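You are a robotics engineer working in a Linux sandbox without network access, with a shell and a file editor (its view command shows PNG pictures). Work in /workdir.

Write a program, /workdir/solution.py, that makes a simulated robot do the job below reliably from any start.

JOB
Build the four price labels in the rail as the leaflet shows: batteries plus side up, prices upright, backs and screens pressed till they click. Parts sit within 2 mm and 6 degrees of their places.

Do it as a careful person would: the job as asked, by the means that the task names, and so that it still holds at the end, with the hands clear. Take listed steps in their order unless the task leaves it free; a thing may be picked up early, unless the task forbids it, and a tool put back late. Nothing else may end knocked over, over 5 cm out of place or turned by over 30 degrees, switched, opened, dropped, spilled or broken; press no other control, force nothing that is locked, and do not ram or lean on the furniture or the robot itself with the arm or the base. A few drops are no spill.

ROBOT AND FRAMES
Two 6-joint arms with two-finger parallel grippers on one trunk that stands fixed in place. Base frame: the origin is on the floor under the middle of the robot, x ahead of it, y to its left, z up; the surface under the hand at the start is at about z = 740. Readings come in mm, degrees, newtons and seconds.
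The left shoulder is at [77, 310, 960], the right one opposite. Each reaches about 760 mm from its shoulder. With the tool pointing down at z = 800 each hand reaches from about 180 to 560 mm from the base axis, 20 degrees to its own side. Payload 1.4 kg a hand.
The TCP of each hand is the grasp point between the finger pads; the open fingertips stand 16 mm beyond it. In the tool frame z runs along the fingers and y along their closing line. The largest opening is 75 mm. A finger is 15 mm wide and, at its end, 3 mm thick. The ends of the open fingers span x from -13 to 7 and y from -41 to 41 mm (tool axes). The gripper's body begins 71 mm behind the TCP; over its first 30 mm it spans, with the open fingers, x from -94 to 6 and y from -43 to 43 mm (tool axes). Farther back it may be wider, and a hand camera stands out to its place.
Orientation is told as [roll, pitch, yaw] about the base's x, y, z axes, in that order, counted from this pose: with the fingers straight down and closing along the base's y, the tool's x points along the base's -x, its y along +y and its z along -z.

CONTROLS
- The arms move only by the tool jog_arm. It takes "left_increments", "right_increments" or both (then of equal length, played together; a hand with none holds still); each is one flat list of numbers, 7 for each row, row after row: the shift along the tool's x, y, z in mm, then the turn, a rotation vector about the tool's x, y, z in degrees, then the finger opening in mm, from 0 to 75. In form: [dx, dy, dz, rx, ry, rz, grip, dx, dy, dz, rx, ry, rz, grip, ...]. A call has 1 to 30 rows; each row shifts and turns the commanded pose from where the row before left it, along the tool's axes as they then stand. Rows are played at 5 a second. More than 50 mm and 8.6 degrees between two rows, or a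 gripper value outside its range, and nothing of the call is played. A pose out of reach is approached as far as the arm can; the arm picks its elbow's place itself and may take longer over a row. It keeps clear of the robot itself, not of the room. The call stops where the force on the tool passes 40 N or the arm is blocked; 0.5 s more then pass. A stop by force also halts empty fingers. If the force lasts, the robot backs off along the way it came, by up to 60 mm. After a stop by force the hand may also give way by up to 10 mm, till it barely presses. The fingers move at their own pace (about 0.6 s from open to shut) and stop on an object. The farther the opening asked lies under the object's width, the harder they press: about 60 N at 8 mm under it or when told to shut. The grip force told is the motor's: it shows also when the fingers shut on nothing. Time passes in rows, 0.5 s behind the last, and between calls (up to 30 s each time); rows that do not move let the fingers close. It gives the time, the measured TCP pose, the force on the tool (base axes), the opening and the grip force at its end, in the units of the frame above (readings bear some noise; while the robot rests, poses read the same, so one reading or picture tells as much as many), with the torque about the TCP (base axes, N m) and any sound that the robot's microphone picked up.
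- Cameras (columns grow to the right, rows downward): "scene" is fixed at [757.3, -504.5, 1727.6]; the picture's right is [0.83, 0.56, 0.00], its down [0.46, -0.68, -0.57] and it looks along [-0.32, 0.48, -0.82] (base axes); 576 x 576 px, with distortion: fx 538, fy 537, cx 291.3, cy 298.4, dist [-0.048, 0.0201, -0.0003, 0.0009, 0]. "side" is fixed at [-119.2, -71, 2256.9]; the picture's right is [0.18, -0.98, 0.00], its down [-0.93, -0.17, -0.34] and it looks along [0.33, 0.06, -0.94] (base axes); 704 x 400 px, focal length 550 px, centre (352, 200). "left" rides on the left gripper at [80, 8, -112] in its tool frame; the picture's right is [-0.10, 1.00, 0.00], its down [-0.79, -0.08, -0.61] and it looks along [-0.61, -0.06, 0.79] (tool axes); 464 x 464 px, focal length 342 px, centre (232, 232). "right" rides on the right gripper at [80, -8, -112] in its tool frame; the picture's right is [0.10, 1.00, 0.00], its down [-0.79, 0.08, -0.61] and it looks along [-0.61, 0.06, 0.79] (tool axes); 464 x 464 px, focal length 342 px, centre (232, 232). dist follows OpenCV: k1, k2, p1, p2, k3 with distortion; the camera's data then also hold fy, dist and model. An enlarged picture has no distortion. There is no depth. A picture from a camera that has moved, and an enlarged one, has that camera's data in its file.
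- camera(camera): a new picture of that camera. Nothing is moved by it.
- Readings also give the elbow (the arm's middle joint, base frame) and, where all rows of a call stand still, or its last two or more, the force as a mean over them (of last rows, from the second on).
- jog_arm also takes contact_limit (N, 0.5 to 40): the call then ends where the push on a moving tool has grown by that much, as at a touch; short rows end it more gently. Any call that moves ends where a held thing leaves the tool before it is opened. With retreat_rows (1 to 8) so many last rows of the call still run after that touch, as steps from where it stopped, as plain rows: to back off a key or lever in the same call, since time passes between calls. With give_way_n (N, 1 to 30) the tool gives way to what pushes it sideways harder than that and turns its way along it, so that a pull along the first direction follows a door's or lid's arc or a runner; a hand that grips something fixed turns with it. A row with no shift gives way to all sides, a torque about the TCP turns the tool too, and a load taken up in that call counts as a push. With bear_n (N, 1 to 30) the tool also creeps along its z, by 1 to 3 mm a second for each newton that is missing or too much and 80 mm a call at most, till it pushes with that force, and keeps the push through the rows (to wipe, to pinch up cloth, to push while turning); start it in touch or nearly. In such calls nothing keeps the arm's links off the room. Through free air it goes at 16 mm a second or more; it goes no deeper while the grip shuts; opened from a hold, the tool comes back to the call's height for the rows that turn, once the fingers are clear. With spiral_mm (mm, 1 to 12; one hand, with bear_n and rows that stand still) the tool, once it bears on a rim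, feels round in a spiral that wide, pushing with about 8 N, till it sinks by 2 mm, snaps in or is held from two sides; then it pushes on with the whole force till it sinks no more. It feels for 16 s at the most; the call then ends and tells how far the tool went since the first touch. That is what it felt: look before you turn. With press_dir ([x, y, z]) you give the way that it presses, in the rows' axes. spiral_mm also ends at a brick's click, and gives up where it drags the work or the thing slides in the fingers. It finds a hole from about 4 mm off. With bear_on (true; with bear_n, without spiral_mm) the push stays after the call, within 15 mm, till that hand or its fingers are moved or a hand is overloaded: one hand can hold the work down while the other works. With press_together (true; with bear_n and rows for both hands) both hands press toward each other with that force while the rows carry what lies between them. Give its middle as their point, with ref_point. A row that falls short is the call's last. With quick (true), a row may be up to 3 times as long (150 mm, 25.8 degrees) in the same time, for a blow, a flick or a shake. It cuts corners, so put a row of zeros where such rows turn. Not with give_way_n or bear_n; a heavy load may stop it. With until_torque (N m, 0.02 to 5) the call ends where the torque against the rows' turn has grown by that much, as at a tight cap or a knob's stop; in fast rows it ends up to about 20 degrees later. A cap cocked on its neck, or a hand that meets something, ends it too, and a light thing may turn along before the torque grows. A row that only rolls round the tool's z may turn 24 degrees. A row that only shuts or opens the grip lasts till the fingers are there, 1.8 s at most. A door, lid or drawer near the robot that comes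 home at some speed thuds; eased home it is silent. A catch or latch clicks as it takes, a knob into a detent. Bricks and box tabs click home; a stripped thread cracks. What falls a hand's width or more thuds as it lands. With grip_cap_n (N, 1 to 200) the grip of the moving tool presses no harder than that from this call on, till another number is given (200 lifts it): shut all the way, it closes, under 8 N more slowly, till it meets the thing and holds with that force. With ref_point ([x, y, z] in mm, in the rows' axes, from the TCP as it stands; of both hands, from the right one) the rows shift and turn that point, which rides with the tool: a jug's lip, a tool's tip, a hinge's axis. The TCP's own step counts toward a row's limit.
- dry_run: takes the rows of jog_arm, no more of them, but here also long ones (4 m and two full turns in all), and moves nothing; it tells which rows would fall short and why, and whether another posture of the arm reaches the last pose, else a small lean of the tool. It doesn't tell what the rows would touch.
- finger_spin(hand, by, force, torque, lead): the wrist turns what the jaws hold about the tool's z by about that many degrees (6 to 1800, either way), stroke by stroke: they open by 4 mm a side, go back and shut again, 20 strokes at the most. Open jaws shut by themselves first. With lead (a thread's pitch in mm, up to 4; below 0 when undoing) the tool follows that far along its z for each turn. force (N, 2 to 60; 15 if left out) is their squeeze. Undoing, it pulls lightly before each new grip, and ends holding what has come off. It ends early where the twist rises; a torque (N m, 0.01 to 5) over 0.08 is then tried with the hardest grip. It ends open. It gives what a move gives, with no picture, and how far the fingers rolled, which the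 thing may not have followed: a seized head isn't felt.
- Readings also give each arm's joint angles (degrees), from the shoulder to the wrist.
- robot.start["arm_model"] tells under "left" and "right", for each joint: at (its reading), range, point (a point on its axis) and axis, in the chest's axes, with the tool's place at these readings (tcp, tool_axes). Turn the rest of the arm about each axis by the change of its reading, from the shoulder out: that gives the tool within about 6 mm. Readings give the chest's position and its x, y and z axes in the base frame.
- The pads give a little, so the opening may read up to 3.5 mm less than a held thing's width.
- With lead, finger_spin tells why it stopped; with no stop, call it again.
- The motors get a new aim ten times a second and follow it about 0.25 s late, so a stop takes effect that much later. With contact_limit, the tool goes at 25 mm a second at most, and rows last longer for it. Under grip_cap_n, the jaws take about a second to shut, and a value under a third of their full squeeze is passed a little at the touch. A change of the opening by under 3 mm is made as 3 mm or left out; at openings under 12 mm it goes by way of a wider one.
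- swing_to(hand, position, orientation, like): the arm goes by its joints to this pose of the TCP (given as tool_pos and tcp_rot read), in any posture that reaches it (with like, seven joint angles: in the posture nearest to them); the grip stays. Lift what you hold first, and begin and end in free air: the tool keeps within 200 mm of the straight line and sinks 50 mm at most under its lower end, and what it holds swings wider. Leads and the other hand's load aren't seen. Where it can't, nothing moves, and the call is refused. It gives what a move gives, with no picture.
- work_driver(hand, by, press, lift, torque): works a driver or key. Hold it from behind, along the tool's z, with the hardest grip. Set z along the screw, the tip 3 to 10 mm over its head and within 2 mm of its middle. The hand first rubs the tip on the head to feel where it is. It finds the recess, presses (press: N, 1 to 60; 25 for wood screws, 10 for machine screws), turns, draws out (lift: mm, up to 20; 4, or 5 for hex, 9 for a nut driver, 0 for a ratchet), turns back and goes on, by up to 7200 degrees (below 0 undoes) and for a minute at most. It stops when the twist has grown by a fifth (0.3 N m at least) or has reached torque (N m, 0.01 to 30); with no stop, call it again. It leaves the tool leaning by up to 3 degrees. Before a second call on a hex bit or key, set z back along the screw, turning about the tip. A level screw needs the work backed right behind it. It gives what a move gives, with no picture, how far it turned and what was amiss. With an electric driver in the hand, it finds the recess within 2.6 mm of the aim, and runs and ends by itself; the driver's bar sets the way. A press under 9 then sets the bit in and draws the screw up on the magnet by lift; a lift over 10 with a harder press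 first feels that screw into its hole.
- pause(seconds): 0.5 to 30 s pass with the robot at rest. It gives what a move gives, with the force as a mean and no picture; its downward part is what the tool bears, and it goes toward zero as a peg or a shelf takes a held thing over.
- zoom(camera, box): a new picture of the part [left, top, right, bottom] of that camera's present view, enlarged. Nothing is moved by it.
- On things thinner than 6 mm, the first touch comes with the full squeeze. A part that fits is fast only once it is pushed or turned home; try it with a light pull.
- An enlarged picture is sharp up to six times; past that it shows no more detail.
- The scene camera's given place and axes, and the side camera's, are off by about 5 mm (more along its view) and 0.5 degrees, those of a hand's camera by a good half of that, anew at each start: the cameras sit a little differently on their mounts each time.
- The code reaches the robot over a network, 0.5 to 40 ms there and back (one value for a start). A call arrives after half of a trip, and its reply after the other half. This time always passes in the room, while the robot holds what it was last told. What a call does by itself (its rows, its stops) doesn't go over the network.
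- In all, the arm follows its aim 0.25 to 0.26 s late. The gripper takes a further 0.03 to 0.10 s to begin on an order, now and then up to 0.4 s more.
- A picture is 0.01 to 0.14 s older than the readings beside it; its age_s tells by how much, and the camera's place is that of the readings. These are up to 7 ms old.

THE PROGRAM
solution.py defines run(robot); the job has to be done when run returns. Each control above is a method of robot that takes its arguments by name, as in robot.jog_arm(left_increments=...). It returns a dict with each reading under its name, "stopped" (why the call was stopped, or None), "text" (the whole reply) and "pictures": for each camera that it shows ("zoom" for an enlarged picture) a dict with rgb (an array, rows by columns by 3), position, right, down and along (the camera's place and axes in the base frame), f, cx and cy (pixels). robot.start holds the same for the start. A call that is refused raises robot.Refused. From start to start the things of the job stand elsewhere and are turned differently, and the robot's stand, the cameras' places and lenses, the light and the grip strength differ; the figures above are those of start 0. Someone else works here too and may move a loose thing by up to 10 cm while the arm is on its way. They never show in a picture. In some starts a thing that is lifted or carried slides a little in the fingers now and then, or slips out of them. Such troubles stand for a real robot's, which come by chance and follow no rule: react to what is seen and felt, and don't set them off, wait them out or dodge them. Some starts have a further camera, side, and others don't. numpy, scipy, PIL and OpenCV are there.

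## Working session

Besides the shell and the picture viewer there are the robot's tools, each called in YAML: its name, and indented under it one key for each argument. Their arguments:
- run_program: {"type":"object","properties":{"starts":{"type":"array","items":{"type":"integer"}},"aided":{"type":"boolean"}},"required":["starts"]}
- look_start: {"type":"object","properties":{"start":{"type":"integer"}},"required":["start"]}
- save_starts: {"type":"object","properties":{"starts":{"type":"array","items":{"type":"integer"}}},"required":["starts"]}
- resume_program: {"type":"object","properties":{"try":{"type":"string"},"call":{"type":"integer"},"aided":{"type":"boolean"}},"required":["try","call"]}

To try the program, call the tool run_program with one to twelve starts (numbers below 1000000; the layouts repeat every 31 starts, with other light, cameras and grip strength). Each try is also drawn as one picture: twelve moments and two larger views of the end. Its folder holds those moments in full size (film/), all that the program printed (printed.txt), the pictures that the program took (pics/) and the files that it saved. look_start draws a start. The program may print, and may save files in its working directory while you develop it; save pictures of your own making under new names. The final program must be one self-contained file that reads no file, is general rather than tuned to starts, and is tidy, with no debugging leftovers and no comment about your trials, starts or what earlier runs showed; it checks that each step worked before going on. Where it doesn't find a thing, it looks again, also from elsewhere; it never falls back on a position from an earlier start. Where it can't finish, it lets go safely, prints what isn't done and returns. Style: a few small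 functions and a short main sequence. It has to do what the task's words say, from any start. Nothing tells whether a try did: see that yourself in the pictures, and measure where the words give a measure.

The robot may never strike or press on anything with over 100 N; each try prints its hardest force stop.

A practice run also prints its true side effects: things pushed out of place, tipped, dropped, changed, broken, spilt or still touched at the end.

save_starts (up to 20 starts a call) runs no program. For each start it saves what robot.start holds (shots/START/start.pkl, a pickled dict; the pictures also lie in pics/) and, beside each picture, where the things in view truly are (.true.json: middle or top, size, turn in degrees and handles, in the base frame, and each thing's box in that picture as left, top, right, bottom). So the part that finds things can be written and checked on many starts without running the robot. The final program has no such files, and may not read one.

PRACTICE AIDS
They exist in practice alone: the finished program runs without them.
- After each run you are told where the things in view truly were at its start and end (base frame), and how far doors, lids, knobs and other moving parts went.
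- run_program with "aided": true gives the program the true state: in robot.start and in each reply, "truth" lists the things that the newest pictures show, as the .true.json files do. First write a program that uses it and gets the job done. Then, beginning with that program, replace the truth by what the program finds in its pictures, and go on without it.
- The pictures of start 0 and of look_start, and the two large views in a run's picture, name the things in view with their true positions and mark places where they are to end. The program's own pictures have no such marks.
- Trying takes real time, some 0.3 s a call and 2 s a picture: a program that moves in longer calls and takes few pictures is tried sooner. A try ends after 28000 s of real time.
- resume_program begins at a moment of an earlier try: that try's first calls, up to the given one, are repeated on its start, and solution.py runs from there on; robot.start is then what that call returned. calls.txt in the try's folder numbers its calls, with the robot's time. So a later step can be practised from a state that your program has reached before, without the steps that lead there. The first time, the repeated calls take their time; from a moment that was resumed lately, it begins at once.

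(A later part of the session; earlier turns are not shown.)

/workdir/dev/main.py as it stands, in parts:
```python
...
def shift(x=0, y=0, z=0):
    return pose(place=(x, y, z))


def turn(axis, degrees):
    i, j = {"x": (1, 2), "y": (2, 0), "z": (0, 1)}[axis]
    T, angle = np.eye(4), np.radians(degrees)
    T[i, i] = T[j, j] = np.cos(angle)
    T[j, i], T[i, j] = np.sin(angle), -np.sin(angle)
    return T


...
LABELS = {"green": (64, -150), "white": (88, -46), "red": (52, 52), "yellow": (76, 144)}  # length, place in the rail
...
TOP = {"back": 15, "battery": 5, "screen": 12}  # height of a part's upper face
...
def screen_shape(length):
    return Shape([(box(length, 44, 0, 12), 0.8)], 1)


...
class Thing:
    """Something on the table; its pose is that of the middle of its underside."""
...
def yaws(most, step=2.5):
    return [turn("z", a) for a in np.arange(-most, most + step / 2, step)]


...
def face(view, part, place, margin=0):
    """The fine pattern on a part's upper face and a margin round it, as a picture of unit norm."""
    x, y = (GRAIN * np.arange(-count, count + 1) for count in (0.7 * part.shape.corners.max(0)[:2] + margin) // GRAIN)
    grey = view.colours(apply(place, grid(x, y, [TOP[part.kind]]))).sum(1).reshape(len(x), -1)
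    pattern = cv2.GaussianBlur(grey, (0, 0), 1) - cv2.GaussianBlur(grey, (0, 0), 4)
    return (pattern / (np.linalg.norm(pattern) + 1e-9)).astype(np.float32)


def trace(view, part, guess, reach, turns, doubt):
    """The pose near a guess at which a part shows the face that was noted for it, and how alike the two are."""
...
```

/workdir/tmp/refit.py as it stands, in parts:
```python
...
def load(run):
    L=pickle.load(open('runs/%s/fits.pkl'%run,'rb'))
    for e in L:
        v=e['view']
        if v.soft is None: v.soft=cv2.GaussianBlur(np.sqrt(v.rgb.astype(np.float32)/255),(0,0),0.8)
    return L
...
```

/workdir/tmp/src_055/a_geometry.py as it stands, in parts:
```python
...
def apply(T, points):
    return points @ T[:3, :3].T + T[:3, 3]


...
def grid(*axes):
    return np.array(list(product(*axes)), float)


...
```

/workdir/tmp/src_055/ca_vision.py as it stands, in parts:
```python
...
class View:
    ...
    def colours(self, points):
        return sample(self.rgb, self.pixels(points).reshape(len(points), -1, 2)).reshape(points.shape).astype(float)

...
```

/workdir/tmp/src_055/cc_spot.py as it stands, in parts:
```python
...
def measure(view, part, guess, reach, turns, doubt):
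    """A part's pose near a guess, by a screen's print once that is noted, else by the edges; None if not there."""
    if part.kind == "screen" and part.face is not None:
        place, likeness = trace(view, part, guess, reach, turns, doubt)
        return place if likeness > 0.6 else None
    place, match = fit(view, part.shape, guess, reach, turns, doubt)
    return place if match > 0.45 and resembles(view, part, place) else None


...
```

```bash
cd /workdir; sed -n 290,550p src/f_job.py
```

```text
    def plan(self, part):
        """How to take the part next: (arm, the tool's pose in the part's frame, where to put it down or None)."""
        alike = ALIKE[part.kind]
        picks, puts = self.grasps(part, part.pose, alike), self.grasps(part, self.seat(part))
        ways = [(picks[key][0] + 2 * puts[key][0], key, None) for key in picks if key in puts]
        if picks and min((way[0] for way in ways), default=np.inf) > 12:
            firsts, seconds = (sorted(keys, key=keys.get)[:5] for keys in (picks, puts))
            for spot in self.free_spots(part):
                downs = self.grasps(part, spot, among=firsts)
                ups = downs and self.grasps(part, spot, alike[::3] if len(alike) > 2 else alike, seconds)
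                rest = min((ups[key][0] + 2 * puts[key][0] for key in ups), default=50)
                ways += [(12 + picks[key][0] + downs[key][0] + rest, key, spot) for key in downs]
        if not ways:
            return None, None, None
        cost, (arm, side, tilt), spot = min(ways, key=lambda way: way[0])
        part.put(part.pose @ turn("z", picks[arm, side, tilt][1]), part.base)
        self.tried.append((part, (arm, side, tilt)))
        return arm, grasp(part.kind, side, tilt), spot

    def touches(self, arm, part):
        """The tool's poses with the shut fingertips on top of a part, as (lean, pose), the handiest first."""
        outward, found = turn("z", heading(part.pose[:3, 3] - SHOULDERS[arm.hand])), []
        end = max(0, part.shape.corners[:, 0].max() - 22)  # nearer to an edge, the part would tip over
        for x, lean in product({-end, 0, end}, product(range(-40, 51, 10), range(-30, 31, 15), range(-90, 91, 45))):
            tilt, roll, spin = lean
            tool = outward @ turn("y", -tilt) @ turn("x", roll) @ DOWN @ turn("z", spin) @ shift(-1, 0, -15)
            tool = shift(*apply(part.pose, np.array([x, 0, TOP[part.kind] + 2]))) @ tool
            spare = min(arm.leeway(tool), arm.leeway(shift(z=HOVER + RISE) @ tool))
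            if spare > -4 and self.in_view(arm, tool, part, part.pose):
                hand = hull(arm.hand, tool, 0)
                body = hand[np.linalg.norm(hand - tool[:3, 3], axis=1) > 65]
                room = min(self.room(hand, part).min(), body[:, 2].min() - TABLE - 20)
                cost = (tilt / 15) ** 2 + (roll / 15) ** 2 + abs(spin) / 45 + abs(x) / 8 + max(0, 5 - spare / 4)
                found.append((cost + 2 * max(0, 9 - room) + 2 * self.tried.count((part, lean)), lean, tool))
        return [item[1:] for item in sorted(found, key=lambda item: item[0])]

    def plan_drag(self, part):
        """How to slide a part to where it is easier to take: (arm, the tool's pose in its frame, the shift)."""
        arm = min(self.arms, key=lambda arm: np.linalg.norm(part.pose[:3, 3] - SHOULDERS[arm.hand]))
        way = np.array([350, np.clip(part.pose[1, 3], -300, 300), TABLE]) - part.pose[:3, 3]
        pulls = [turn("z", a)[:3, 0] * length for length in (140, 100, 70, 40) for a in range(0, 360, 10)]
        outline = apply(part.pose, part.shape.points[::5])
        least = min(15, self.room(outline, part).min() - 1)
        pulls = [pull for pull in sorted(pulls, key=lambda pull: np.linalg.norm(way - pull))[:70]
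                 if all(self.room(outline + share * pull, part).min() > least for share in np.linspace(0.1, 1.2, 8))]
        for pull, (lean, tool) in product(pulls, self.touches(arm, part)[:3]):
            if all(arm.leeway(T) > 0 and self.room(hull(arm.hand, T, 0), part).min() > 4
                   for T in (shift(*share * pull) @ tool for share in (0.25, 0.5, 0.75, 1))):
                self.tried.append((part, lean))
                return arm, inv(part.pose) @ tool, pull
        raise Mishap(f"the {part} is out of reach")

    # ---- handling

    def slide(self, arm, tool, pull):
        """Set the shut fingertips down at this pose and draw them along with what lies under them."""
        arm.gap = 0
        self.settle(arm, shift(z=8) @ tool, 3)
        arm.push([(shift(z=4) @ tool, 0), (tool, 0), (tool, 3), (tool, 6), (tool, 8)])
        arm.move(shift(*pull) @ tool, min(8, np.linalg.norm(pull) / 4), force=8)
        arm.move(shift(z=30) @ shift(*pull) @ tool)

    def drag(self, part):
        arm, touch, pull = self.plan_drag(part)
        arm.gap = 60
        self.close_in(arm, part, touch)
        self.slide(arm, part.pose @ touch, pull)
        part.put(None)

    def pick(self, arm, part, grip):
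        arm.gap = WIDTH[part.kind] + 18
        if part.base is self.board:  # a post leaves room for the fingertips under the battery
            grip = shift(z=-2) @ grip
        self.close_in(arm, part, grip)
        self.settle(arm, part.pose @ grip, 1.3 if part.kind == "battery" else 2.5)
        for _ in range(3 * (part.kind == "battery")):
            self.locate(arm, part, 6)
            if (np.abs(untwist(inv(part.pose) @ arm.pose)[:3] - grip[:3, 3]) < (2, 3, 1.8)).all():
                break
            self.settle(arm, part.pose @ grip, 1.3)
        arm.grip(0)
        if not arm.holds(WIDTH[part.kind]):
            raise Mishap(f"the fingers missed the {part}", part)
        held = inv(arm.pose) @ part.pose
        arm.held = shift(y=-held[1, 3]) @ pose(inv(grip)[:3, :3], held[:3, 3])
        if part.kind != "screen" or part.base is None:  # a screen's edges are hard to tell from the rail's
            part.face = None
        part.put(None)
        self.sight_held(arm, arm.look(self.things, WINDOW), part)

    def align(self, arm, part):
        """Hold the part just over its seat, going by sight."""
        self.hover(arm, shift(z=RIM[part.kind] + 15) @ self.seat(part) @ inv(arm.held), part)
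        for attempt in range(8):
            view = arm.look(self.things, WINDOW)
            self.sight_held(arm, view, part)
            view.blockers.append((part.shape, arm.pose @ arm.held, 1))
            self.sight(arm, view, self.rail, 4 if attempt else 30)
            goal = self.seat(part) @ shift(z=RIM[part.kind] + 4)
            miss = untwist(inv(goal) @ arm.pose @ arm.held)
            if (np.abs(miss) < (1.2, 1.2, 2.5, 1.5, 1.5, 1)).all() or self.latched(part):
                return
            self.settle(arm, goal @ inv(arm.held), 1.5)
        raise Mishap(f"the {part} can't be lined up with its seat")

    def lower(self, arm, place, height):
        """Lower the held part from this height until it bears lightly on what is under it."""
        tool = place @ inv(arm.held)
        arm.push([(shift(z=z) @ tool, 0) for z in np.arange(height, -1, -2)] + [(tool, 2), (tool, 3)])
        return tool

    def let_go(self, arm, part):
        if not arm.fault:
            arm.relax()
        for _ in range(3):
            arm.grip(WIDTH[part.kind] + 18)
            if arm.opening > WIDTH[part.kind] + 8:
                break
        arm.held = None
        arm.move(shift(z=30) @ arm.pose)
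        if arm.adrift:
            arm.swing(shift(z=10) @ arm.pose)

    def put_down(self, arm, part, spot):
        self.travel(arm, shift(z=14) @ spot @ inv(arm.held), part)
        self.lower(arm, spot @ shift(z=-2), 12)
        part.put(spot)
        self.let_go(arm, part)

    def insert(self, arm, part):
        """Set the part into its seat, and press a back or screen till it clicks."""
        try:
            tool = self.lower(arm, self.seat(part), RIM[part.kind] + 2)
            if part.kind != "battery":
                arm.push([(tool, 7), (tool, 10), (tool, 10)])
                if self.due and arm.pose[2, 3] - tool[2, 3] > 2.5:
                    arm.feel(20)
                else:
                    arm.press(tool, 22, self.due)
        finally:  # it may be fast in the rail, so it is never carried off from here
            self.let_go(arm, part)

    def press_home(self, arm, part, grip):
        """Press with the shut fingers on a back or screen that lies in its seat; tell if it has clicked."""
        if self.inspect(arm, part) > 2:
            return False
        tool = self.seat(part) @ shift(z=TOP[part.kind] - TIPS[part.kind]) @ grip
        arm.gap = 0
        self.settle(arm, shift(z=10) @ tool, 4)
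        arm.push([(shift(z=z) @ tool, 0) for z in range(8, -1, -2)] + [(tool, 5), (tool, 10)])
        arm.press(tool, 34, self.due)
        arm.move(shift(z=25) @ tool)
        return not self.due

    def rub_home(self, arm, part, grip):
        """Rub a battery toward the middle of its clips, so that it lies flat; tell if it is then seen there."""
        off = self.inspect(arm, part)
        for _ in range(3):
            if off > 10:
                return False
            way = (self.seat(part) - part.pose)[:3, 3] * (1, 1, 0) + 1e-6
            tool = shift(*-way) @ self.seat(part) @ shift(z=TOP["battery"]) @ grip
            self.slide(arm, tool, way + 10 * unit(way))  # the wrist gives by about that much
            arm.grip(WIDTH[part.kind] + 18)
            off = self.inspect(arm, part)
            if off < 0.9:
                break
        return off < 1.5 and not self.due

    def review(self, part):
        """Look at a part's seat from above and press the part if it lies there; tell if it is home."""
        puts = self.grasps(part, self.seat(part))
        if not puts:
            raise Mishap(f"the seat of the {part} is out of reach")
        arm, side, tilt = min(puts, key=lambda key: puts[key][0] + key[2] / 10)
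        grip, arm.gap = grasp(part.kind, side, tilt), WIDTH[part.kind] + 18
        self.hover(arm, shift(z=HOVER + 10) @ self.seat(part) @ grip)
        return (self.rub_home if part.kind == "battery" else self.press_home)(arm, part, grip)

    def advance(self, part):
        """Take the part one move nearer to its seat, or into it; tell if it is home."""
        self.find([part.base or part], OUTLOOKS[:1])
        self.find([self.rail])
        if self.rail.pose is None:
            raise Mishap("the rail is not found")
        for arm in self.arms:
            if not arm.sightings:
                self.take_bearings(arm)
        if (part.pose is None or part.base is self.rail) and self.review(part):
            return True
        self.find([part.base or part])
        if part.pose is None and part in self.posts:  # it may have stayed on its post, or fallen back onto it
            part.base, part.place = self.board, self.posts[part]
        if part.pose is None:
            raise Mishap(f"the {part} is not found")
        arm, grip, spot = self.plan(part)
        if arm is None:
            return self.drag(part)
        self.pick(arm, part, grip)
        if spot is not None:
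            return self.put_down(arm, part, spot)
        self.align(arm, part)
        self.insert(arm, part)
        part.put(self.seat(part), self.rail)
        return self.latched(part)

    def recover(self, part, lost):
        """After a mishap get the hands empty and up in the clear, and forget the places of what was lost."""
        for _, arm in product(range(3), self.arms):
            try:
                if arm.held is not None and arm.holds(WIDTH[part.kind]) and not self.latched(part):
                    if arm.adrift:
                        arm.swing(shift(z=20) @ arm.pose)
                    spot = max(self.free_spots(part), key=lambda spot: arm.leeway(spot @ inv(arm.held)))
                    self.put_down(arm, part, spot)
                elif arm.adrift or arm.gap == 0:
                    self.let_go(arm, part)
            except Mishap as mishap:
                print(f"While recovering: {mishap}.")
        for thing in lost:
            thing.put(None)

    def install(self, part):
        """Build the part in; tell if that has worked."""
        self.clicks = max(self.clicks, sum(arm.clicks for arm in self.arms)) + (part.kind != "battery")
        mishaps = []
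        for _ in range(12):
            try:
                if self.advance(part):
                    self.accept(part)
                    return True
            except Mishap as mishap:
                print(f"Mishap: {mishap}.")
                self.recover(part, mishap.lost)
                mishaps.append(str(mishap))
                if mishaps.count(str(mishap)) > (1 if "not found" in str(mishap) else 4):
                    break
        return False


def run(robot):
    bench = Bench(robot)
    try:
        bench.prepare()
        all(bench.install(part) for part in bench.parts)
    except Mishap as mishap:
        print(f"Stopping: {mishap}.")
    left = [str(part) for part in bench.parts if part in bench.things]
    if left:
        print("Not built in:", ", ".join(left))
    for arm in bench.arms:
        try:
            bench.park(arm)
        except Mishap as mishap:
            print(f"While parking: {mishap}.")
```

```bash
cd /workdir; cat dev/harness.py; cat dev/res.sh; cat dev/drop.txt; cat dev/solution_dev.py; cat tmp/crosstest.py; cat tmp/show.sh
```

```text
"""development wrapper: logging and truth"""
import sys,time,pickle,traceback,builtins
import numpy as np
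import main as M
from main import *
np.set_printoptions(precision=1,suppress=True,linewidth=200)
LOG=[];ALL={};ROBOT=None;TRUTH={};T0=time.time();OUT=None;NOTES=[]
class Spy:
    def __init__(s,r): s.r=r;s.start=r.start;s.Refused=r.Refused;s.t=0;s.n=0;s.pics=0;s.truth=[];s.take(r.start)
    def take(s,r):
        s.t=r.get('time',s.t)
        if r.get('truth'):
            s.truth=r['truth']
            for t in s.truth:
                if 'coin' not in t['name']: TRUTH[t['name']]=t
    def __getattr__(s,k):
        f=getattr(s.r,k)
        def g(**kw):
            s.n+=1;r=f(**kw);s.take(r);s.pics+=k in('camera','zoom')
            if k not in('camera','zoom'):
                extra=[l for l in r['text'].split('\n') if l and ('out of reach' in l or not l.startswith(('time','left','right','chest','head pan','stopped in','stops so')))];extra=[l for l in extra if 'stops so far' not in l]
                if extra or r['stopped']: say('  reply',(r['stopped'] or '')[:130],extra)
            return r
        return g
def say(*a): OUT.write(' '.join(('[%d %.0f] '%(ROBOT.n,ROBOT.t)+' '.join(map(str,a))).split())+'\n');OUT.flush()
def note(*a): say('!!',*a);NOTES.append('%d:'%ROBOT.n+' '.join(map(str,a)).replace("Mishap: ","").replace("label's ","").replace('the ','')[:70])
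def wrap(obj,name,after=None,before=None):
    f=getattr(obj,name)
    def g(*a,**k):
        if before: before(*a,**k)
        r=f(*a,**k)
        if after: after(r,*a,**k)
        return r
    setattr(obj,name,g)
def truth_pose(t): return shift(t['centre'][0],t['centre'][1],t['foot_top_z'][0])@turn('z',t['yaw'])
def name_of(p): return {'rail':'label rail','battery':'coin battery','board':'battery board'}.get(p.kind,f'{p.colour} label {p.kind}' if p.colour else p.kind)
def true_miss(p):
    D=[t for t in ROBOT.truth if t['name']==name_of(p)];r=TRUTH.get('label rail')
    if not D or not r: return None
    seat=truth_pose(r)@shift(LABELS[p.colour][1],0,SEAT[p.kind])
    t=min(D,key=lambda t:np.linalg.norm(t['centre']-seat[:3,3]))
    return np.r_[apply(inv(seat),truth_pose(t)[:3,3]),(t['yaw']-r['yaw']+180)%360-180,t['tilt']]
def true_place(p):
    D=[t for t in ROBOT.truth if t['name']==name_of(p)] if p.kind=='battery' else [TRUTH.get(name_of(p))]
    return [(t['centre'],t['yaw'],t['tilt']) for t in D if t]
def sighted(t):
    E=LOG[-3:];e=E[-1];top=max(x['match'] for x in E)
    return '%.2f'%e['match']+('<%.2f'%top if top>e['match']+0.02 else ''),untwist(inv(e['guess'])@e['place'])
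def xy(T): return None if T is None else np.r_[T[:3,3],heading(T[:2,0])]
def start(robot,snap=True):
    global ROBOT,OUT
    ROBOT=Spy(robot);OUT=open('log.txt','w');M.print=note
    def fitted(r,view,shape,guess,*a,**k):
        LOG.append(dict(n=ROBOT.n,view=view,cam=view.camera.copy(),blockers=list(view.blockers),shape=shape,guess=guess,args=a,kw=k,place=r[0],match=r[1],truth=ROBOT.truth))
    wrap(M,'fit',fitted);wrap(M,'refit',fitted);wrap(M,'follow',fitted)
    wrap(Arm,'calibrate',lambda r,a:say('calib',untwist(a.mount)))
    wrap(Arm,'approach',lambda r,a,tool,**k:say('  am',untwist(inv(tool)@a.pose),))
    wrap(Arm,'push',lambda r,a,st:say('  push',st[-1][1],'off',untwist(inv(st[-1][0])@a.pose),'F',a.reply[a.hand+'_contact_force']))
    wrap(Arm,'feel',lambda r,a,f:say('  felt',a.clicks,'F',a.reply[a.hand+'_contact_force']))
    wrap(Arm,'grip',lambda r,a,g:g==0 and say('  grip',a.opening))
    wrap(M,'recognise',lambda r,v,t,g,d:r is not None and say('  found',t,'%.2f'%max(e['match'] for e in LOG if e['n']==ROBOT.n),xy(r),'true',true_place(t)))
    wrap(Bench,'scan',before=lambda b,c:say('scan',c.name,[str(t) for t in b.things if t.pose is None and t.kind!='battery'][:4]))
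    wrap(Bench,'sight',lambda r,b,a,v,t,*x:say('  sight',t,*sighted(t),'err',a.error))
    wrap(M,'plus_sign',lambda r,*a:say('  plus %.2f'%r))
    wrap(Bench,'slide',before=lambda b,a,t,p:(say('  slide',p),11.5<np.linalg.norm(p)<30 and NOTES.append('%d:nudge'%ROBOT.n)))
    wrap(Bench,'locate',lambda r,b,a,t,*x:t.base and say('  on base',t,'%.2f'%LOG[-1]['match'],untwist(inv(LOG[-1]['guess'])@LOG[-1]['place'])))
    wrap(Bench,'sight_held',lambda r,b,a,v,p:say('  held',ALL.get(ROBOT.n,'same'),untwist(a.held@DOWN),'over seat',untwist(inv(b.seat(p))@a.pose@a.held),'true',true_miss(p)))
    wrap(Bench,'plan',lambda r,b,p:say('PLAN',p,xy(p.pose),'true',true_place(p),r[0] and (r[0].hand,'tilt %.0f'%np.degrees(np.arccos(-r[1][2,2])),xy(r[2]))))
    wrap(Bench,'plan_drag',lambda r,b,p:(say('  drag',r[0].hand,r[1][:3,3],r[0].joints_for(p.pose@r[1]),r[2]),NOTES.append('%d:drag'%ROBOT.n)))
    wrap(M,'refine',lambda r,v,s,g,d,*a:d[:2]==(4,1) and ALL.update({ROBOT.n:max(ALL.get(ROBOT.n,0),round(float(r[1]),2))}))
    wrap(M,'trace',lambda r,v,p,g,*a:(say('  trace %.2f'%r[1],untwist(inv(g)@r[0])),ALL.update({ROBOT.n:'traced'})))
    wrap(Bench,'inspect',lambda r,b,a,p,*x:say('  inspect','%.1f'%r,'due',b.due,p.pose is not None and untwist(inv(b.seat(p))@p.pose),'true',true_miss(p)))
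    wrap(Bench,'review',before=lambda b,p:(say('review',p),p.kind!='battery' and NOTES.append('%d:review %s'%(ROBOT.n,p.kind))))
    def accepted(r,b,p):
        m=true_miss(p)
        if m is not None and (np.abs(m[:2]).max()>2.6 or abs(m[2])>0.6 or m[4]>1 or p.kind=='screen' and abs(m[3])>5): note('WRONG',p,m)
    wrap(Bench,'accept',accepted)
    if snap: wrap(Bench,'advance',before=lambda b,p:snapshot(b))
    return ROBOT
def finish():
    for e in LOG: e['view'].soft=None
    pickle.dump(LOG,open('fits.pkl','wb'));print('; '.join(NOTES[:14]),'| %d pictures, %.0f s'%(ROBOT.pics,time.time()-T0))
def snapshot(b):
    rs=[(a.reply) for a in b.arms]
    for a in b.arms+b.cameras: a.robot=None
    for a in b.arms: a.reply={k:v for k,v in a.reply.items() if k not in('pictures','truth')}
    pickle.dump(b,open('state_%d.pkl'%ROBOT.n,'wb'))
    for a in b.arms+b.cameras: a.robot=ROBOT
    for a,p in zip(b.arms,rs): a.reply=p
def restore(run,n):
    b=pickle.load(open('/workdir/runs/%s/state_%d.pkl'%(run,n),'rb'));ROBOT.n=n
    for a in b.arms+b.cameras: a.robot=ROBOT
    for t in b.parts: t.__dict__.setdefault('face',None)
    if not hasattr(b,'posts'): b.posts={t:t.place for t in b.on_board()}
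    return b
def whole(robot):
    robot=start(robot)
    try: M.run(robot)
    except Exception: traceback.print_exc(file=OUT);NOTES.insert(0,'CRASH '+traceback.format_exc()[-200:])
    finish()
def resume(robot,run,n,count=1,prep=None):
    robot=start(robot,False)
    try:
        b=restore(run,n);todo=[p for p in b.parts if p in b.things][:count]
        b.clicks-=todo[0].kind!='battery'
        if prep: prep(b,todo[0])
        print([b.install(p) for p in todo])
    except Exception: traceback.print_exc(file=OUT);NOTES.insert(0,'CRASH '+traceback.format_exc()[-200:])
    finish()
#!/bin/bash
# res.sh RUN N COUNT [extra python]: solution.py that resumes from a saved state
cat > /workdir/solution.py <<PY
import sys; sys.path.insert(0,'/workdir/dev')
import harness
from harness import *
prep=None
$4
def run(robot):
    harness.resume(robot,'$1',$2,$3,prep)
    print(''.join(l[:130].rstrip()+'\n' for l in open('log.txt') if any(k in l for k in ('inspect','!!','slide','found','PLAN','reply'))))
PY
def prep(b,part):
    todo=dict(zip([p for p in b.parts if p in b.things],SHARES));f=Bench.align
    def align(s,arm,p):
        if p in todo:
            k=todo.pop(p);goal=s.seat(p)@inv(arm.held);T=arm.pose.copy();T[:3,3]+=k*(goal-T)[:3,3];T[2,3]=max(T[2,3],TABLE+68)
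            s.travel(arm,T,p);arm.grip(WIDTH[p.kind]+12);arm.grip(0);arm.adrift=True
            raise Mishap('slipped')
        return f(s,arm,p)
    Bench.align=align
import sys; sys.path.insert(0,'/workdir/dev')
import harness
def run(robot):
    harness.whole(robot)
"""face noted in the fingers, traced in the views of the same screen on the table (either hand)"""
import sys,pickle,glob,time;sys.path[:0]=['dev','tmp']
from harness import *
D={(a['run'],a['colour']):a for a,b in pickle.load(open('tmp/held.pkl','rb')) if a['kind']=='screen'};rng=np.random.default_rng(0);out=[]
for run in sorted({r for r,c in D})[::3]:
    L=pickle.load(open('runs/%s/fits.pkl'%run,'rb'))
    for e in L:
        if len(e['shape'].solids)==1 and len(e['args'])==2 and e['args'][0]==30 and e['match']>0.7 and np.ptp(e['shape'].corners[:,0])>40:
            c=min(LABELS,key=lambda c:abs(LABELS[c][0]-np.ptp(e['shape'].corners[:,0])))
            if (run,c) not in D: continue
            a=D[run,c];p=Thing('screen',e['shape'],c);p.face=face(a['view'],p,a['place']);v=e['view'];v.camera=e['cam']
            g=e['place']@shift(*rng.uniform(-20,20,2),rng.uniform(-3,3))@turn('z',rng.uniform(0,360))@turn('y',rng.uniform(-4,4));t=time.time()
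            T,m=trace(v,p,g,36,yaws(180,4),(4,4,3,6,6,4));out.append(np.r_[m,np.abs(untwist(inv(e['place'])@T)),time.time()-t])
out=np.array(out);np.set_printoptions(precision=2);print(len(out));print(np.percentile(out,(0,10,50,90,100),axis=0));print(out[out[:,0]<0.7])
show () 
{ 
    awk -v a=$2 -v b=$3 '{n=substr($1,2)+0; if(n>=a&&n<=b) print}' runs/$1/log.txt | grep -v "reply \['stops so far" | cut -c1-${4:-200}
}
```

```bash
cd /workdir; cp -r src tmp/src_055; python - <<'E'
import re
p='src/ca_vision.py';s=open(p).read()
old="""    grey = view.colours(apply(place, grid(x, y, [TOP[part.kind]]))).sum(1).reshape(len(x), -1)
    pattern"""
new="""    grey = view.colours(apply(place, grid(x, y, [TOP[part.kind]]).reshape(len(x), -1, 3))).sum(2)
    pattern"""
assert old in s
open(p,'w').write(s.replace(old,new))
p='src/a_geometry.py';s=open(p).read()
old="    return np.array(list(product(*axes)), float)"
new="""    return np.stack(np.meshgrid(*axes, indexing="ij"), -1).reshape(-1, len(axes)).astype(float)"""
assert old in s
open(p,'w').write(s.replace(old,new))
E
./build.sh; time python tmp/crosstest.py
```

```text
Traceback (most recent call last):
  File "<stdin>", line 7, in <module>
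AssertionError
Traceback (most recent call last):
  File "/workdir/tmp/crosstest.py", line 13, in <module>
    T,m=trace(v,p,g,36,yaws(180,4),(4,4,3,6,6,4));out.append(np.r_[m,np.abs(untwist(inv(e['place'])@T)),time.time()-t])
        ~~~~~^^^^^^^^^^^^^^^^^^^^^^^^^^^^^^^^^^^^
  File "/workdir/dev/main.py", line 486, in trace
    score = cv2.matchTemplate(face(view, part, start, reach), part.face, cv2.TM_CCOEFF_NORMED)
                              ~~~~^^^^^^^^^^^^^^^^^^^^^^^^^^
  File "/workdir/dev/main.py", line 476, in face
    grey = view.colours(apply(place, grid(x, y, [TOP[part.kind]]))).sum(1).reshape(len(x), -1)
           ~~~~~~~~~~~~^^^^^^^^^^^^^^^^^^^^^^^^^^^^^^^^^^^^^^^^^^^^
  File "/workdir/dev/main.py", line 253, in colours
    return sample(self.rgb, self.pixels(points).reshape(len(points), -1, 2)).reshape(points.shape).astype(float)
           ~~~~~~^^^^^^^^^^^^^^^^^^^^^^^^^^^^^^^^^^^^^^^^^^^^^^^^^^^^^^^^^^^
  File "/workdir/dev/main.py", line 232, in sample
    return cv2.remap(image, pixels[..., 0], pixels[..., 1], cv2.INTER_LINEAR, borderMode=cv2.BORDER_REPLICATE)
           ~~~~~~~~~^^^^^^^^^^^^^^^^^^^^^^^^^^^^^^^^^^^^^^^^^^^^^^^^^^^^^^^^^^^^^^^^^^^^^^^^^^^^^^^^^^^^^^^^^^
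cv2.error: OpenCV(4.12.0) /io/opencv/modules/imgproc/src/imgwarp.cpp:1713: error: (-215:Assertion failed) dst.cols < SHRT_MAX && dst.rows < SHRT_MAX && src.cols < SHRT_MAX && src.rows < SHRT_MAX in function 'remap'


real	0m1.108s
user	0m0.884s
sys	0m0.373s
```

```bash
cd /workdir; grep -n "def face" -A8 src/*.py; grep -n "def grid" -A2 src/*.py; ls -la src tmp/src_055
```

```text
src/cc_spot.py:67:def face(view, part, place, margin=0):
src/cc_spot.py-68-    """The fine pattern on a part's upper face and a margin round it, as a picture of unit norm."""
src/cc_spot.py-69-    x, y = (GRAIN * np.arange(-count, count + 1) for count in (0.7 * part.shape.corners.max(0)[:2] + margin) // GRAIN)
src/cc_spot.py-70-    grey = view.colours(apply(place, grid(x, y, [TOP[part.kind]]))).sum(1).reshape(len(x), -1)
src/cc_spot.py-71-    pattern = cv2.GaussianBlur(grey, (0, 0), 1) - cv2.GaussianBlur(grey, (0, 0), 4)
src/cc_spot.py-72-    return (pattern / (np.linalg.norm(pattern) + 1e-9)).astype(np.float32)
src/cc_spot.py-73-
src/cc_spot.py-74-
src/cc_spot.py-75-def trace(view, part, guess, reach, turns, doubt):
src/a_geometry.py:69:def grid(*axes):
src/a_geometry.py-70-    return np.array(list(product(*axes)), float)
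src/a_geometry.py-71-
src:
total 84
drwxr-xr-x 2 agent agent  4096 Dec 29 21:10 .
drwxr-xr-x 9 agent agent  4096 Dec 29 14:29 ..
-rw-r--r-- 1 agent agent  2069 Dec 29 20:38 a_geometry.py
-rw-r--r-- 1 agent agent  5826 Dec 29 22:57 b_shapes.py
-rw-r--r-- 1 agent agent 10131 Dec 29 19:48 ca_vision.py
-rw-r--r-- 1 agent agent  7914 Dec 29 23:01 cc_spot.py
-rw-r--r-- 1 agent agent 13134 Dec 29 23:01 d_arm.py
-rw-r--r-- 1 agent agent 28391 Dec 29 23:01 f_job.py

tmp/src_055:
total 84
drwxr-xr-x 2 agent agent  4096 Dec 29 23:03 .
drwxr-xr-x 6 agent agent  4096 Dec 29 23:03 ..
-rw-r--r-- 1 agent agent  2069 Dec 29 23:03 a_geometry.py
-rw-r--r-- 1 agent agent  5826 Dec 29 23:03 b_shapes.py
-rw-r--r-- 1 agent agent 10131 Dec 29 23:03 ca_vision.py
-rw-r--r-- 1 agent agent  7914 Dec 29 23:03 cc_spot.py
-rw-r--r-- 1 agent agent 13134 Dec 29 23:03 d_arm.py
-rw-r--r-- 1 agent agent 28391 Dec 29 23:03 f_job.py
```

```bash
cd /workdir; python - <<'E'
p='src/cc_spot.py';s=open(p).read()
old="""    grey = view.colours(apply(place, grid(x, y, [TOP[part.kind]]))).sum(1).reshape(len(x), -1)
    pattern"""
new="""    grey = view.colours(apply(place, grid(x, y, [TOP[part.kind]]).reshape(len(x), -1, 3))).sum(2)
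    pattern"""
assert old in s
open(p,'w').write(s.replace(old,new))
p='src/a_geometry.py';s=open(p).read()
old="    return np.array(list(product(*axes)), float)"
new="""    return np.stack(np.meshgrid(*axes, indexing="ij"), -1).reshape(-1, len(axes)).astype(float)"""
assert old in s
open(p,'w').write(s.replace(old,new))
E
./build.sh; time python tmp/crosstest.py
```

```text
40
[[0.95 0.01 0.   0.02 0.   0.   0.   0.6 ]
 [0.96 0.04 0.01 0.07 0.03 0.03 0.01 0.62]
 [0.98 0.11 0.04 0.32 0.12 0.14 0.04 0.69]
 [0.99 0.49 0.11 0.61 0.45 0.42 0.11 0.76]
 [0.99 0.96 0.48 0.73 1.28 1.48 0.34 0.8 ]]
[]
real	0m28.533s
user	0m55.804s
sys	0m0.464s
```

```bash
cd /workdir; cat > tmp/crosstest2.py <<'E'
import sys,pickle,glob,time;sys.path[:0]=['dev','tmp']
from harness import *
D={(a['run'],a['colour']):a for a,b in pickle.load(open('tmp/held.pkl','rb')) if a['kind']=='screen'};rng=np.random.default_rng(0);out=[];o2=[]
for run in sorted({r for r,c in D})[::4]:
    L=pickle.load(open('runs/%s/fits.pkl'%run,'rb'))
    for e in L:
        if len(e['shape'].solids)==1 and len(e['args'])==2 and e['args'][0]==30 and e['match']>0.7 and np.ptp(e['shape'].corners[:,0])>40:
            c=min(LABELS,key=lambda c:abs(LABELS[c][0]-np.ptp(e['shape'].corners[:,0])))
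            if (run,c) not in D: continue
            a=D[run,c];p=Thing('screen',e['shape'],c);p.face=face(a['view'],p,a['place']);v=e['view'];v.camera=e['cam']
            r=[trace(v,p,e['place']@turn('z',180),10,yaws(0),(4,4,2,4,4,4))[1],trace(v,p,e['place']@turn('z',180),0,yaws(0),(1,1,.5,.3,.3,.5))[1],trace(v,p,e['place'],0,yaws(0),(1,1,.5,.3,.3,.5))[1],trace(v,p,e['place']@shift(1.5,1,1),0,yaws(0),(1,1,.5,.3,.3,.5))[1],trace(v,p,e['place']@shift(3.5,1,1),0,yaws(0),(1,1,.5,.3,.3,.5))[1]]
            c2=[k for k in LABELS if k!=c and (run,k) in D]
            if c2:
                a=D[run,c2[0]];p=Thing('screen',screen_shape(LABELS[c2[0]][0]),c2[0]);p.face=face(a['view'],p,a['place']);r.append(trace(v,p,e['place'],36,yaws(180,4),(4,4,3,6,6,4))[1])
                out.append(r)
out=np.array(out);np.set_printoptions(precision=2);print(len(out));print(np.percentile(out,(0,10,50,90,100),axis=0))
E
time python tmp/crosstest2.py
```

```text
28
[[ 0.25 -0.17  0.89 -0.13  0.13  0.44]
 [ 0.25 -0.08  0.96  0.02  0.19  0.48]
 [ 0.33  0.08  0.98  0.27  0.23  0.63]
 [ 0.49  0.38  0.98  0.98  0.25  0.7 ]
 [ 0.53  0.43  0.99  0.99  0.28  0.72]]
real	0m41.050s
user	1m20.323s
sys	0m0.473s
```

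```bash
cd /workdir; sed -i 's/likeness > 0.6 else None/likeness > 0.75 else None/' src/cc_spot.py; ./build.sh; ls runs/054_start165/ | head -40; source tmp/show.sh; show 054_start165 280 330 170
```

```text
calls.txt
film
film.png
fits.pkl
log.txt
pics
printed.txt
solution.py
state_109.pkl
state_120.pkl
state_143.pkl
state_162.pkl
state_171.pkl
state_191.pkl
state_200.pkl
state_218.pkl
state_227.pkl
state_245.pkl
state_254.pkl
state_265.pkl
state_28.pkl
state_286.pkl
state_313.pkl
state_374.pkl
state_379.pkl
state_408.pkl
state_420.pkl
state_43.pkl
state_434.pkl
state_455.pkl
state_468.pkl
state_70.pkl
state_89.pkl
[280 530] push 10 off [ 0.6 -0.7 -0.6 -0.1 0.2 0.4] F [1.3, 0.7, 14.3]
[281 532] push 16 off [ 0.7 -1. 0.1 -0.1 0.3 0.4] F [0.4, -0.5, 20.1]
[282 533] reply ['heard: snap']
[282 533] push 22 off [ 0.9 -0.7 1.4 -0. 0.3 0.4] F [-1.3, 1.3, 26.5]
[283 534] push 0 off [ 0.6 -0.2 -0.2 -0.2 0.3 0.4] F [-3.1, 1.2, 5.1]
[286 537] PLAN white label's screen [ 425. -371.5 740. -103.2] true [([422.0, -359.0, 746.0], -103.0, 0)] ('right', 'tilt 0', None)
[289 548] am [ 0.8 -1.6 2. -0.1 -0.2 0. ]
[290 548] sight white label's screen 0.97 [-4.2 -1.4 -0.8 0.2 -0.5 -0. ] err [ -0.2 0.4 0.4 0.7 -2.8 0.4 9.7 -14.8 3.5]
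[291 551] am [ 0.6 0. 1.4 -0.2 0.1 -0.1]
[292 552] grip 43.0
[293 552] held 0.96 [ 1.7 -0. 19.6 0.1 -0. 179.8] over seat [347.8 -34.3 -32.4 0.3 -0.4 -34.9] true [345. -36.7 -31. -35. 0. ]
[295 558] am [ 1.7 -1.8 -1.4 0.2 -0.2 0.3]
[296 558] held same [ 1.7 -0. 19.6 0.1 -0. 179.8] over seat [ 1.7 1.7 22.4 0.2 0.2 -0.3] true [ 1.8 2.8 18. -1. 1. ]
[296 558] sight rail 0.73 [-1.1 -0.4 2.6 0.5 0.4 -0.1] err [ -0.2 0.5 0.4 0.7 -2.8 0.3 10.2 -14.8 3.7]
[297 562] am [ 0.9 0.4 -1.4 0.2 -0. -0.1]
[298 565] am [-2.5 -0.1 -0.4 -0.2 -0.2 -0.2]
[299 567] am [1.6 0.8 0.9 0.1 0.3 0.2]
[300 567] held same [ 1.7 -0. 19.6 0.1 -0. 179.8] over seat [ 1.7 -0.8 9.1 0.1 -0.3 -0.2] true [ 0.7 -0. 8. 0. 0. ]
[300 567] sight rail 0.79 [ 0.5 -0.4 0.5 0.2 -0.2 0.1] err [ -0.3 0.5 0.4 0.8 -2.9 0.3 10.4 -14.5 2.9]
[301 570] am [ 0.7 -2. 0.2 -0.2 0. -0.1]
[302 573] am [-0.1 1.1 -1.1 0.3 -0.1 0.2]
[303 575] am [-0.3 0.4 0.8 0.1 0.1 0.2]
[304 575] held 0.82 [ 7.1 0.2 20.5 -12.1 0. 179.4] over seat [ 5.1 -0.6 8.3 0.1 7.7 -0.1] true [-0.6 -0.6 5. -1. 1. ]
[304 575] sight rail 0.79 [-0.3 0. -0. 0. -0.1 -0. ] err [ -0.3 0.5 0.3 0.9 -3. 0.3 10.7 -14.6 2. ]
[305 579] am [-0.3 0.1 0.1 0.2 -0. -0. ]
[306 579] held same [ 7.1 0.2 20.5 -12.1 0. 179.4] over seat [-0.3 -0. 9.9 0.2 0. 0.1] true [-6.5 0.7 0. -1. 7. ]
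[306 579] sight rail 0.70 [ 0.6 -0.1 0.3 0.2 0.1 0.1] err [ -0.3 0.5 0.3 1. -3. 0.3 10.7 -14.3 1.6]
[307 582] push 3 off [-0.2 0. -6.5 -0.3 -0.4 0.4] F [0.6, 3.5, 10.4]
[308 583] push 10 off [-1.2 0.6 -5.4 -0.4 -0.6 0.4] F [-0.8, 1.8, 16.9]
[309 600] reply ['the right tool went since the first touch: [-0.5, -0.2, 0.0]']
[309 600] felt 1 F [-4.1, -2.8, 10.6]
[313 604] review white label's screen
[315 607] am [ 0.7 2.2 -0.6 -0.1 0.1 -0.3]
[316 607] sight rail 0.63 [ 0.4 0.2 0.1 -0.4 0.3 -0. ] err [ -0.3 0.5 0.3 1. -3. 0.3 10.8 -14.2 1.4]
[316 607] inspect 0.1 due 1 0.47 [-0. 0.1 -0. 0. -0. -0.2] true [-6.9 -0.2 0. -2. 4. ]
[317 611] am [ 0. -0.9 0.3 -0. 0. -0. ]
[318 613] push 10 off [-1.5 -0. -1.9 -0. -0.6 0.4] F [-0.1, -1.2, 14.8]
[319 614] push 16 off [-2.2 0.4 -0.9 -0.1 -0.7 0.4] F [0.1, -1.1, 20.8]
[320 615] push 22 off [-2.3 1.4 0.2 -0.3 -0.7 0.4] F [-0.6, 0.8, 26.0]
[321 616] push 28 off [-2.2 4. 5. -1. -0.3 0.3] F [-0.7, -2.8, 29.3]
[322 618] push 34 off [-2.4 4.6 5.9 -1. -0.3 0.4] F [-1.5, 1.4, 35.2]
[323 619] push 0 off [-0.5 -0.7 -3.1 0.1 -0.3 0.6] F [-0.9, -0.6, 6.5]
[324 620] PLAN white label's screen [328.9 -32.7 772.5 -68.4] true [([325.0, -19.0, 780.0], -70.0, 4)] ('left', 'tilt 0', None)
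[327 631] am [-0.4 0.2 3.3 0.3 0.3 0.2]
[328 631] sight rail 0.59 [-0.6 0.8 -0.5 -0.2 -0.5 -0.2] err [ 0.2 0.2 -0.1 -0.7 -0.6 -0.8 -0.9 -6.5 0.8]
[328 631] on base white label's screen 0.66 [-8.6 -0.6 2.8 2. 2.7 -0.7]
[329 635] am [ 0.4 1.6 0.4 0. 0.2 -0.1]
[330 636] grip 43.4
```

```bash
cd /workdir; dev/res.sh 054_start165 286 1; sed -i "s/('inspect','!!'/('held','trace','inspect','!!'/" solution.py; cat solution.py
```

```text
import sys; sys.path.insert(0,'/workdir/dev')
import harness
from harness import *
prep=None

def run(robot):
    harness.resume(robot,'054_start165',286,1,prep)
    print(''.join(l[:130].rstrip()+'\n' for l in open('log.txt') if any(k in l for k in ('held','trace','inspect','!!','slide','found','PLAN','reply'))))
```

resume_program:
  try: "054_start165"
  call: 286
  aided: true

```text
start 165: the program ran to its end; ended at 575 s after 19 calls; force stops 0; side effects: none; picture: runs/055_start165/film.png
truly, at the start (base frame, mm): label rail middle [345.0, -68.0, 751.0], turned -68.0 degrees; coin battery middle [504.0, 7.0, 759.0], turned -90.0 degrees; coin battery middle [504.0, -53.0, 759.0], turned -90.0 degrees; coin battery middle [504.0, -113.0, 759.0], turned -90.0 degrees; coin battery middle [504.0, -173.0, 759.0], turned -90.0 degrees; green label back middle [612.0, 310.0, 751.0], turned -97.0 degrees; green label screen middle [280.0, -518.0, 746.0], turned -66.0 degrees; white label back middle [464.0, 217.0, 751.0], turned -14.0 degrees; white label screen middle [422.0, -359.0, 746.0], turned -103.0 degrees; red label back middle [396.0, 327.0, 751.0], turned -5.0 degrees; red label screen middle [330.0, -323.0, 746.0], turned 122.0 degrees; yellow label back middle [354.0, 185.0, 751.0], turned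 5.0 degrees; yellow label screen middle [553.0, -344.0, 746.0], turned 101.0 degrees; battery board middle [504.0, -83.0, 748.0], turned -90.0 degrees; leaflet middle [647.0, -14.0, 873.0], turned -90.0 degrees
truly, at the end (base frame, mm): label rail middle [345.0, -68.0, 751.0], turned -68.0 degrees; coin battery middle [290.0, 72.0, 774.0], turned -134.0 degrees; coin battery middle [328.0, -25.0, 774.0], turned -110.0 degrees; coin battery middle [364.0, -116.0, 774.0], turned -83.0 degrees; coin battery middle [399.0, -202.0, 774.0], turned -82.0 degrees; green label back middle [289.0, 71.0, 767.0], turned 111.0 degrees; green label screen middle [289.0, 71.0, 777.0], turned -69.0 degrees; white label back middle [328.0, -25.0, 767.0], turned -69.0 degrees; white label screen middle [328.0, -25.0, 777.0], turned -69.0 degrees; red label back middle [364.0, -116.0, 767.0], turned -68.0 degrees; red label screen middle [330.0, -323.0, 746.0], turned 122.0 degrees; yellow label back middle [398.0, -202.0, 767.0], turned 111.0 degrees; yellow label screen middle [553.0, -344.0, 746.0], turned 101.0 degrees; battery board middle [502.0, -84.0, 748.0], turned -90.0 degrees; leaflet middle [647.0, -14.0, 873.0], turned -90.0 degrees
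[True]
 | 4 pictures, 327 s
[286 537] PLAN white label's screen [ 425. -371.5 740. -103.2] true [([422.0, -359.0, 746.0], -103.0, 0)] ('right', 'tilt 0', None
[293 552] held 0.97 [ 2. 0. 18.5 -0.3 -0.1 -179.9] over seat [347.8 -34.6 -32.4 0.3 -0.4 -34.9] true [345. -36.7 -31. -35. 0. ]
[296 558] held same [ 2. 0. 18.5 -0.3 -0.1 -179.9] over seat [ 2.4 1.6 22.4 0.2 0.3 0. ] true [ 2.2 3.7 18. 0. 1. ]
[299 565] held same [ 2. 0. 18.5 -0.3 -0.1 -179.9] over seat [-1.4 0.3 10. 0. -0. -0. ] true [-1.2 0.7 9. 0. 0. ]
[302 572] reply stopped in row 1 (right hand): it sank and bears again, or is held from two sides; the commanded pose is now the m
```

```bash
cd /workdir; dev/res.sh 038_start126 267 3 "SHARES=(1.0,0.97,0.9)
$(cat dev/drop.txt)"; sed -i "s/('inspect','!!'/('trace','inspect','!!'/" solution.py
```

```text
(no output)
```

resume_program:
  try: "038_start126"
  call: 267
  aided: true

```text
start 126: the program ran to its end; ended at 1000 s after 483 calls; force stops 0; side effects: none; picture: runs/056_start126/film.png
truly, at the start (base frame, mm): label rail middle [421.0, 92.0, 751.0], turned -90.0 degrees; coin battery middle [501.0, 118.0, 759.0], turned -84.0 degrees; coin battery middle [507.0, 58.0, 759.0], turned -84.0 degrees; coin battery middle [514.0, -2.0, 759.0], turned -84.0 degrees; coin battery middle [521.0, -61.0, 759.0], turned -84.0 degrees; green label back middle [313.0, 577.0, 751.0], turned 114.0 degrees; green label screen middle [500.0, -184.0, 746.0], turned 24.0 degrees; white label back middle [508.0, 277.0, 751.0], turned -76.0 degrees; white label screen middle [307.0, -87.0, 746.0], turned 108.0 degrees; red label back middle [281.0, 224.0, 751.0], turned -127.0 degrees; red label screen middle [364.0, -340.0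, 746.0], turned 56.0 degrees; yellow label back middle [440.0, 441.0, 751.0], turned 16.0 degrees; yellow label screen middle [326.0, -223.0, 746.0], turned 130.0 degrees; battery board middle [511.0, 28.0, 748.0], turned -84.0 degrees; leaflet middle [698.0, 90.0, 873.0], turned -81.0 degrees
truly, at the end (base frame, mm): label rail middle [421.0, 92.0, 751.0], turned -90.0 degrees; coin battery middle [421.0, 138.0, 774.0], turned -44.0 degrees; coin battery middle [421.0, -52.0, 774.0], turned 89.0 degrees; green label back middle [421.0, 242.0, 767.0], turned -91.0 degrees; green label screen middle [421.0, 242.0, 777.0], turned -91.0 degrees; white label back middle [421.0, 138.0, 767.0], turned -91.0 degrees; white label screen middle [363.0, 139.0, 754.0], turned 99.0 degrees; red label back middle [421.0, 40.0, 767.0], turned 90.0 degrees; red label screen middle [421.0, 40.0, 777.0], turned -90.0 degrees; yellow label back middle [421.0, -52.0, 767.0], turned -91.0 degrees; yellow label screen middle [378.0, -68.0, 764.0], turned 123.0 degrees; battery board middle [510.0, 29.0, 748.0], turned -83.0 degrees; leaflet middle [698.0, 90.0, 873.0], turned -81.0 degrees
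due 1 [-0.2 0.1 0.5 -0.2 0.2 -0.4] true [0. 0. 0. 0. 0.]
[500 755] reply stopped in row 3 (left hand): the arm was blocked (hand on something outside); the commanded pose is now the measu
[500 755] !! Mishap: the left arm stopped in row 3 (left hand): the arm was blocked (hand on something outside); the commanded pos
[506 763] trace 0.98 [-0.3 0.1 0.4 -0.3 0.2 -0.4]
[506 763] inspect 0.3 due 1 [-0.3 0.1 0.4 -0.3 0.2 -0.4] true [0. 0. 0. 0. 0.]
[512 774] reply stopped in row 3 (left hand): the arm was blocked (hand on something outside); the commanded pose is now the measu
[512 774] !! Mishap: the left arm stopped in row 3 (left hand): the arm was blocked (hand on something outside); the commanded pos
[518 782] trace 0.98 [-0.2 0.1 0.3 -0.2 -0. -0.4]
[518 782] inspect 0.2 due 1 [-0.2 0.1 0.3 -0.2 -0. -0.4] true [0. 0. 0. 0. 0.]
[524 793] reply stopped in row 3 (left hand): the arm was blocked (hand on something outside); the commanded pose is now the measu
[524 793] !! Mishap: the left arm stopped in row 3 (left hand): the arm was blocked (hand on something outside); the commanded pos
[530 800] trace 0.98 [-0.3 0.1 0.5 -0.3 0.2 -0.4]
[530 800] inspect 0.3 due 1 [-0.3 0.1 0.5 -0.3 0.2 -0.4] true [0. 0. 0. 0. 0.]
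[536 811] reply stopped in row 3 (left hand): the arm was blocked (hand on something outside); the commanded pose is now the measu
[536 811] !! Mishap: the left arm stopped in row 3 (left hand): the arm was blocked (hand on something outside); the commanded pos
[542 819] trace 0.98 [-0.2 0.1 0.3 -0.2 0.1 -0.4]
[542 819] inspect 0.2 due 1 [-0.2 0.1 0.3 -0.2 0.1 -0.4] true [0. 0. 0. 0. 0.]
[548 830] reply stopped in row 3 (left hand): the arm was blocked (hand on something outside); the commanded pose is now the measu
[548 830] !! Mishap: the left arm stopped in row 3 (left hand): the arm was blocked (hand on something outside); the commanded pos
[551 834] PLAN yellow label's screen [ 332.2 -224.5 740. 129.5] true [([326.0, -223.0, 746.0], 130.0, 0)] ('right', 'tilt 0', None
[563 862] !! Mishap: slipped.
[590 886] trace 0.04 [-0.2 0.5 0.1 0.4 -0.8 -0.4]
[590 886] trace 0.28 [31.5 21.3 7.3 23.4 -1.3 0.1]
[590 886] inspect inf due 2 False true [ 16. -43. -31. -147. 40.]
[659 933] !! Mishap: the yellow label's screen is not found.
[682 952] trace 0.05 [-0.1 0.4 0.1 0.5 -0.9 0.2]
[682 952] trace 0.28 [32.5 20.8 8.3 21.2 -3.5 0.1]
[682 952] inspect inf due 2 False true [ 16. -43. -31. -147. 40.]
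[750 999] !! Mishap: the yellow label's screen is not found.
```

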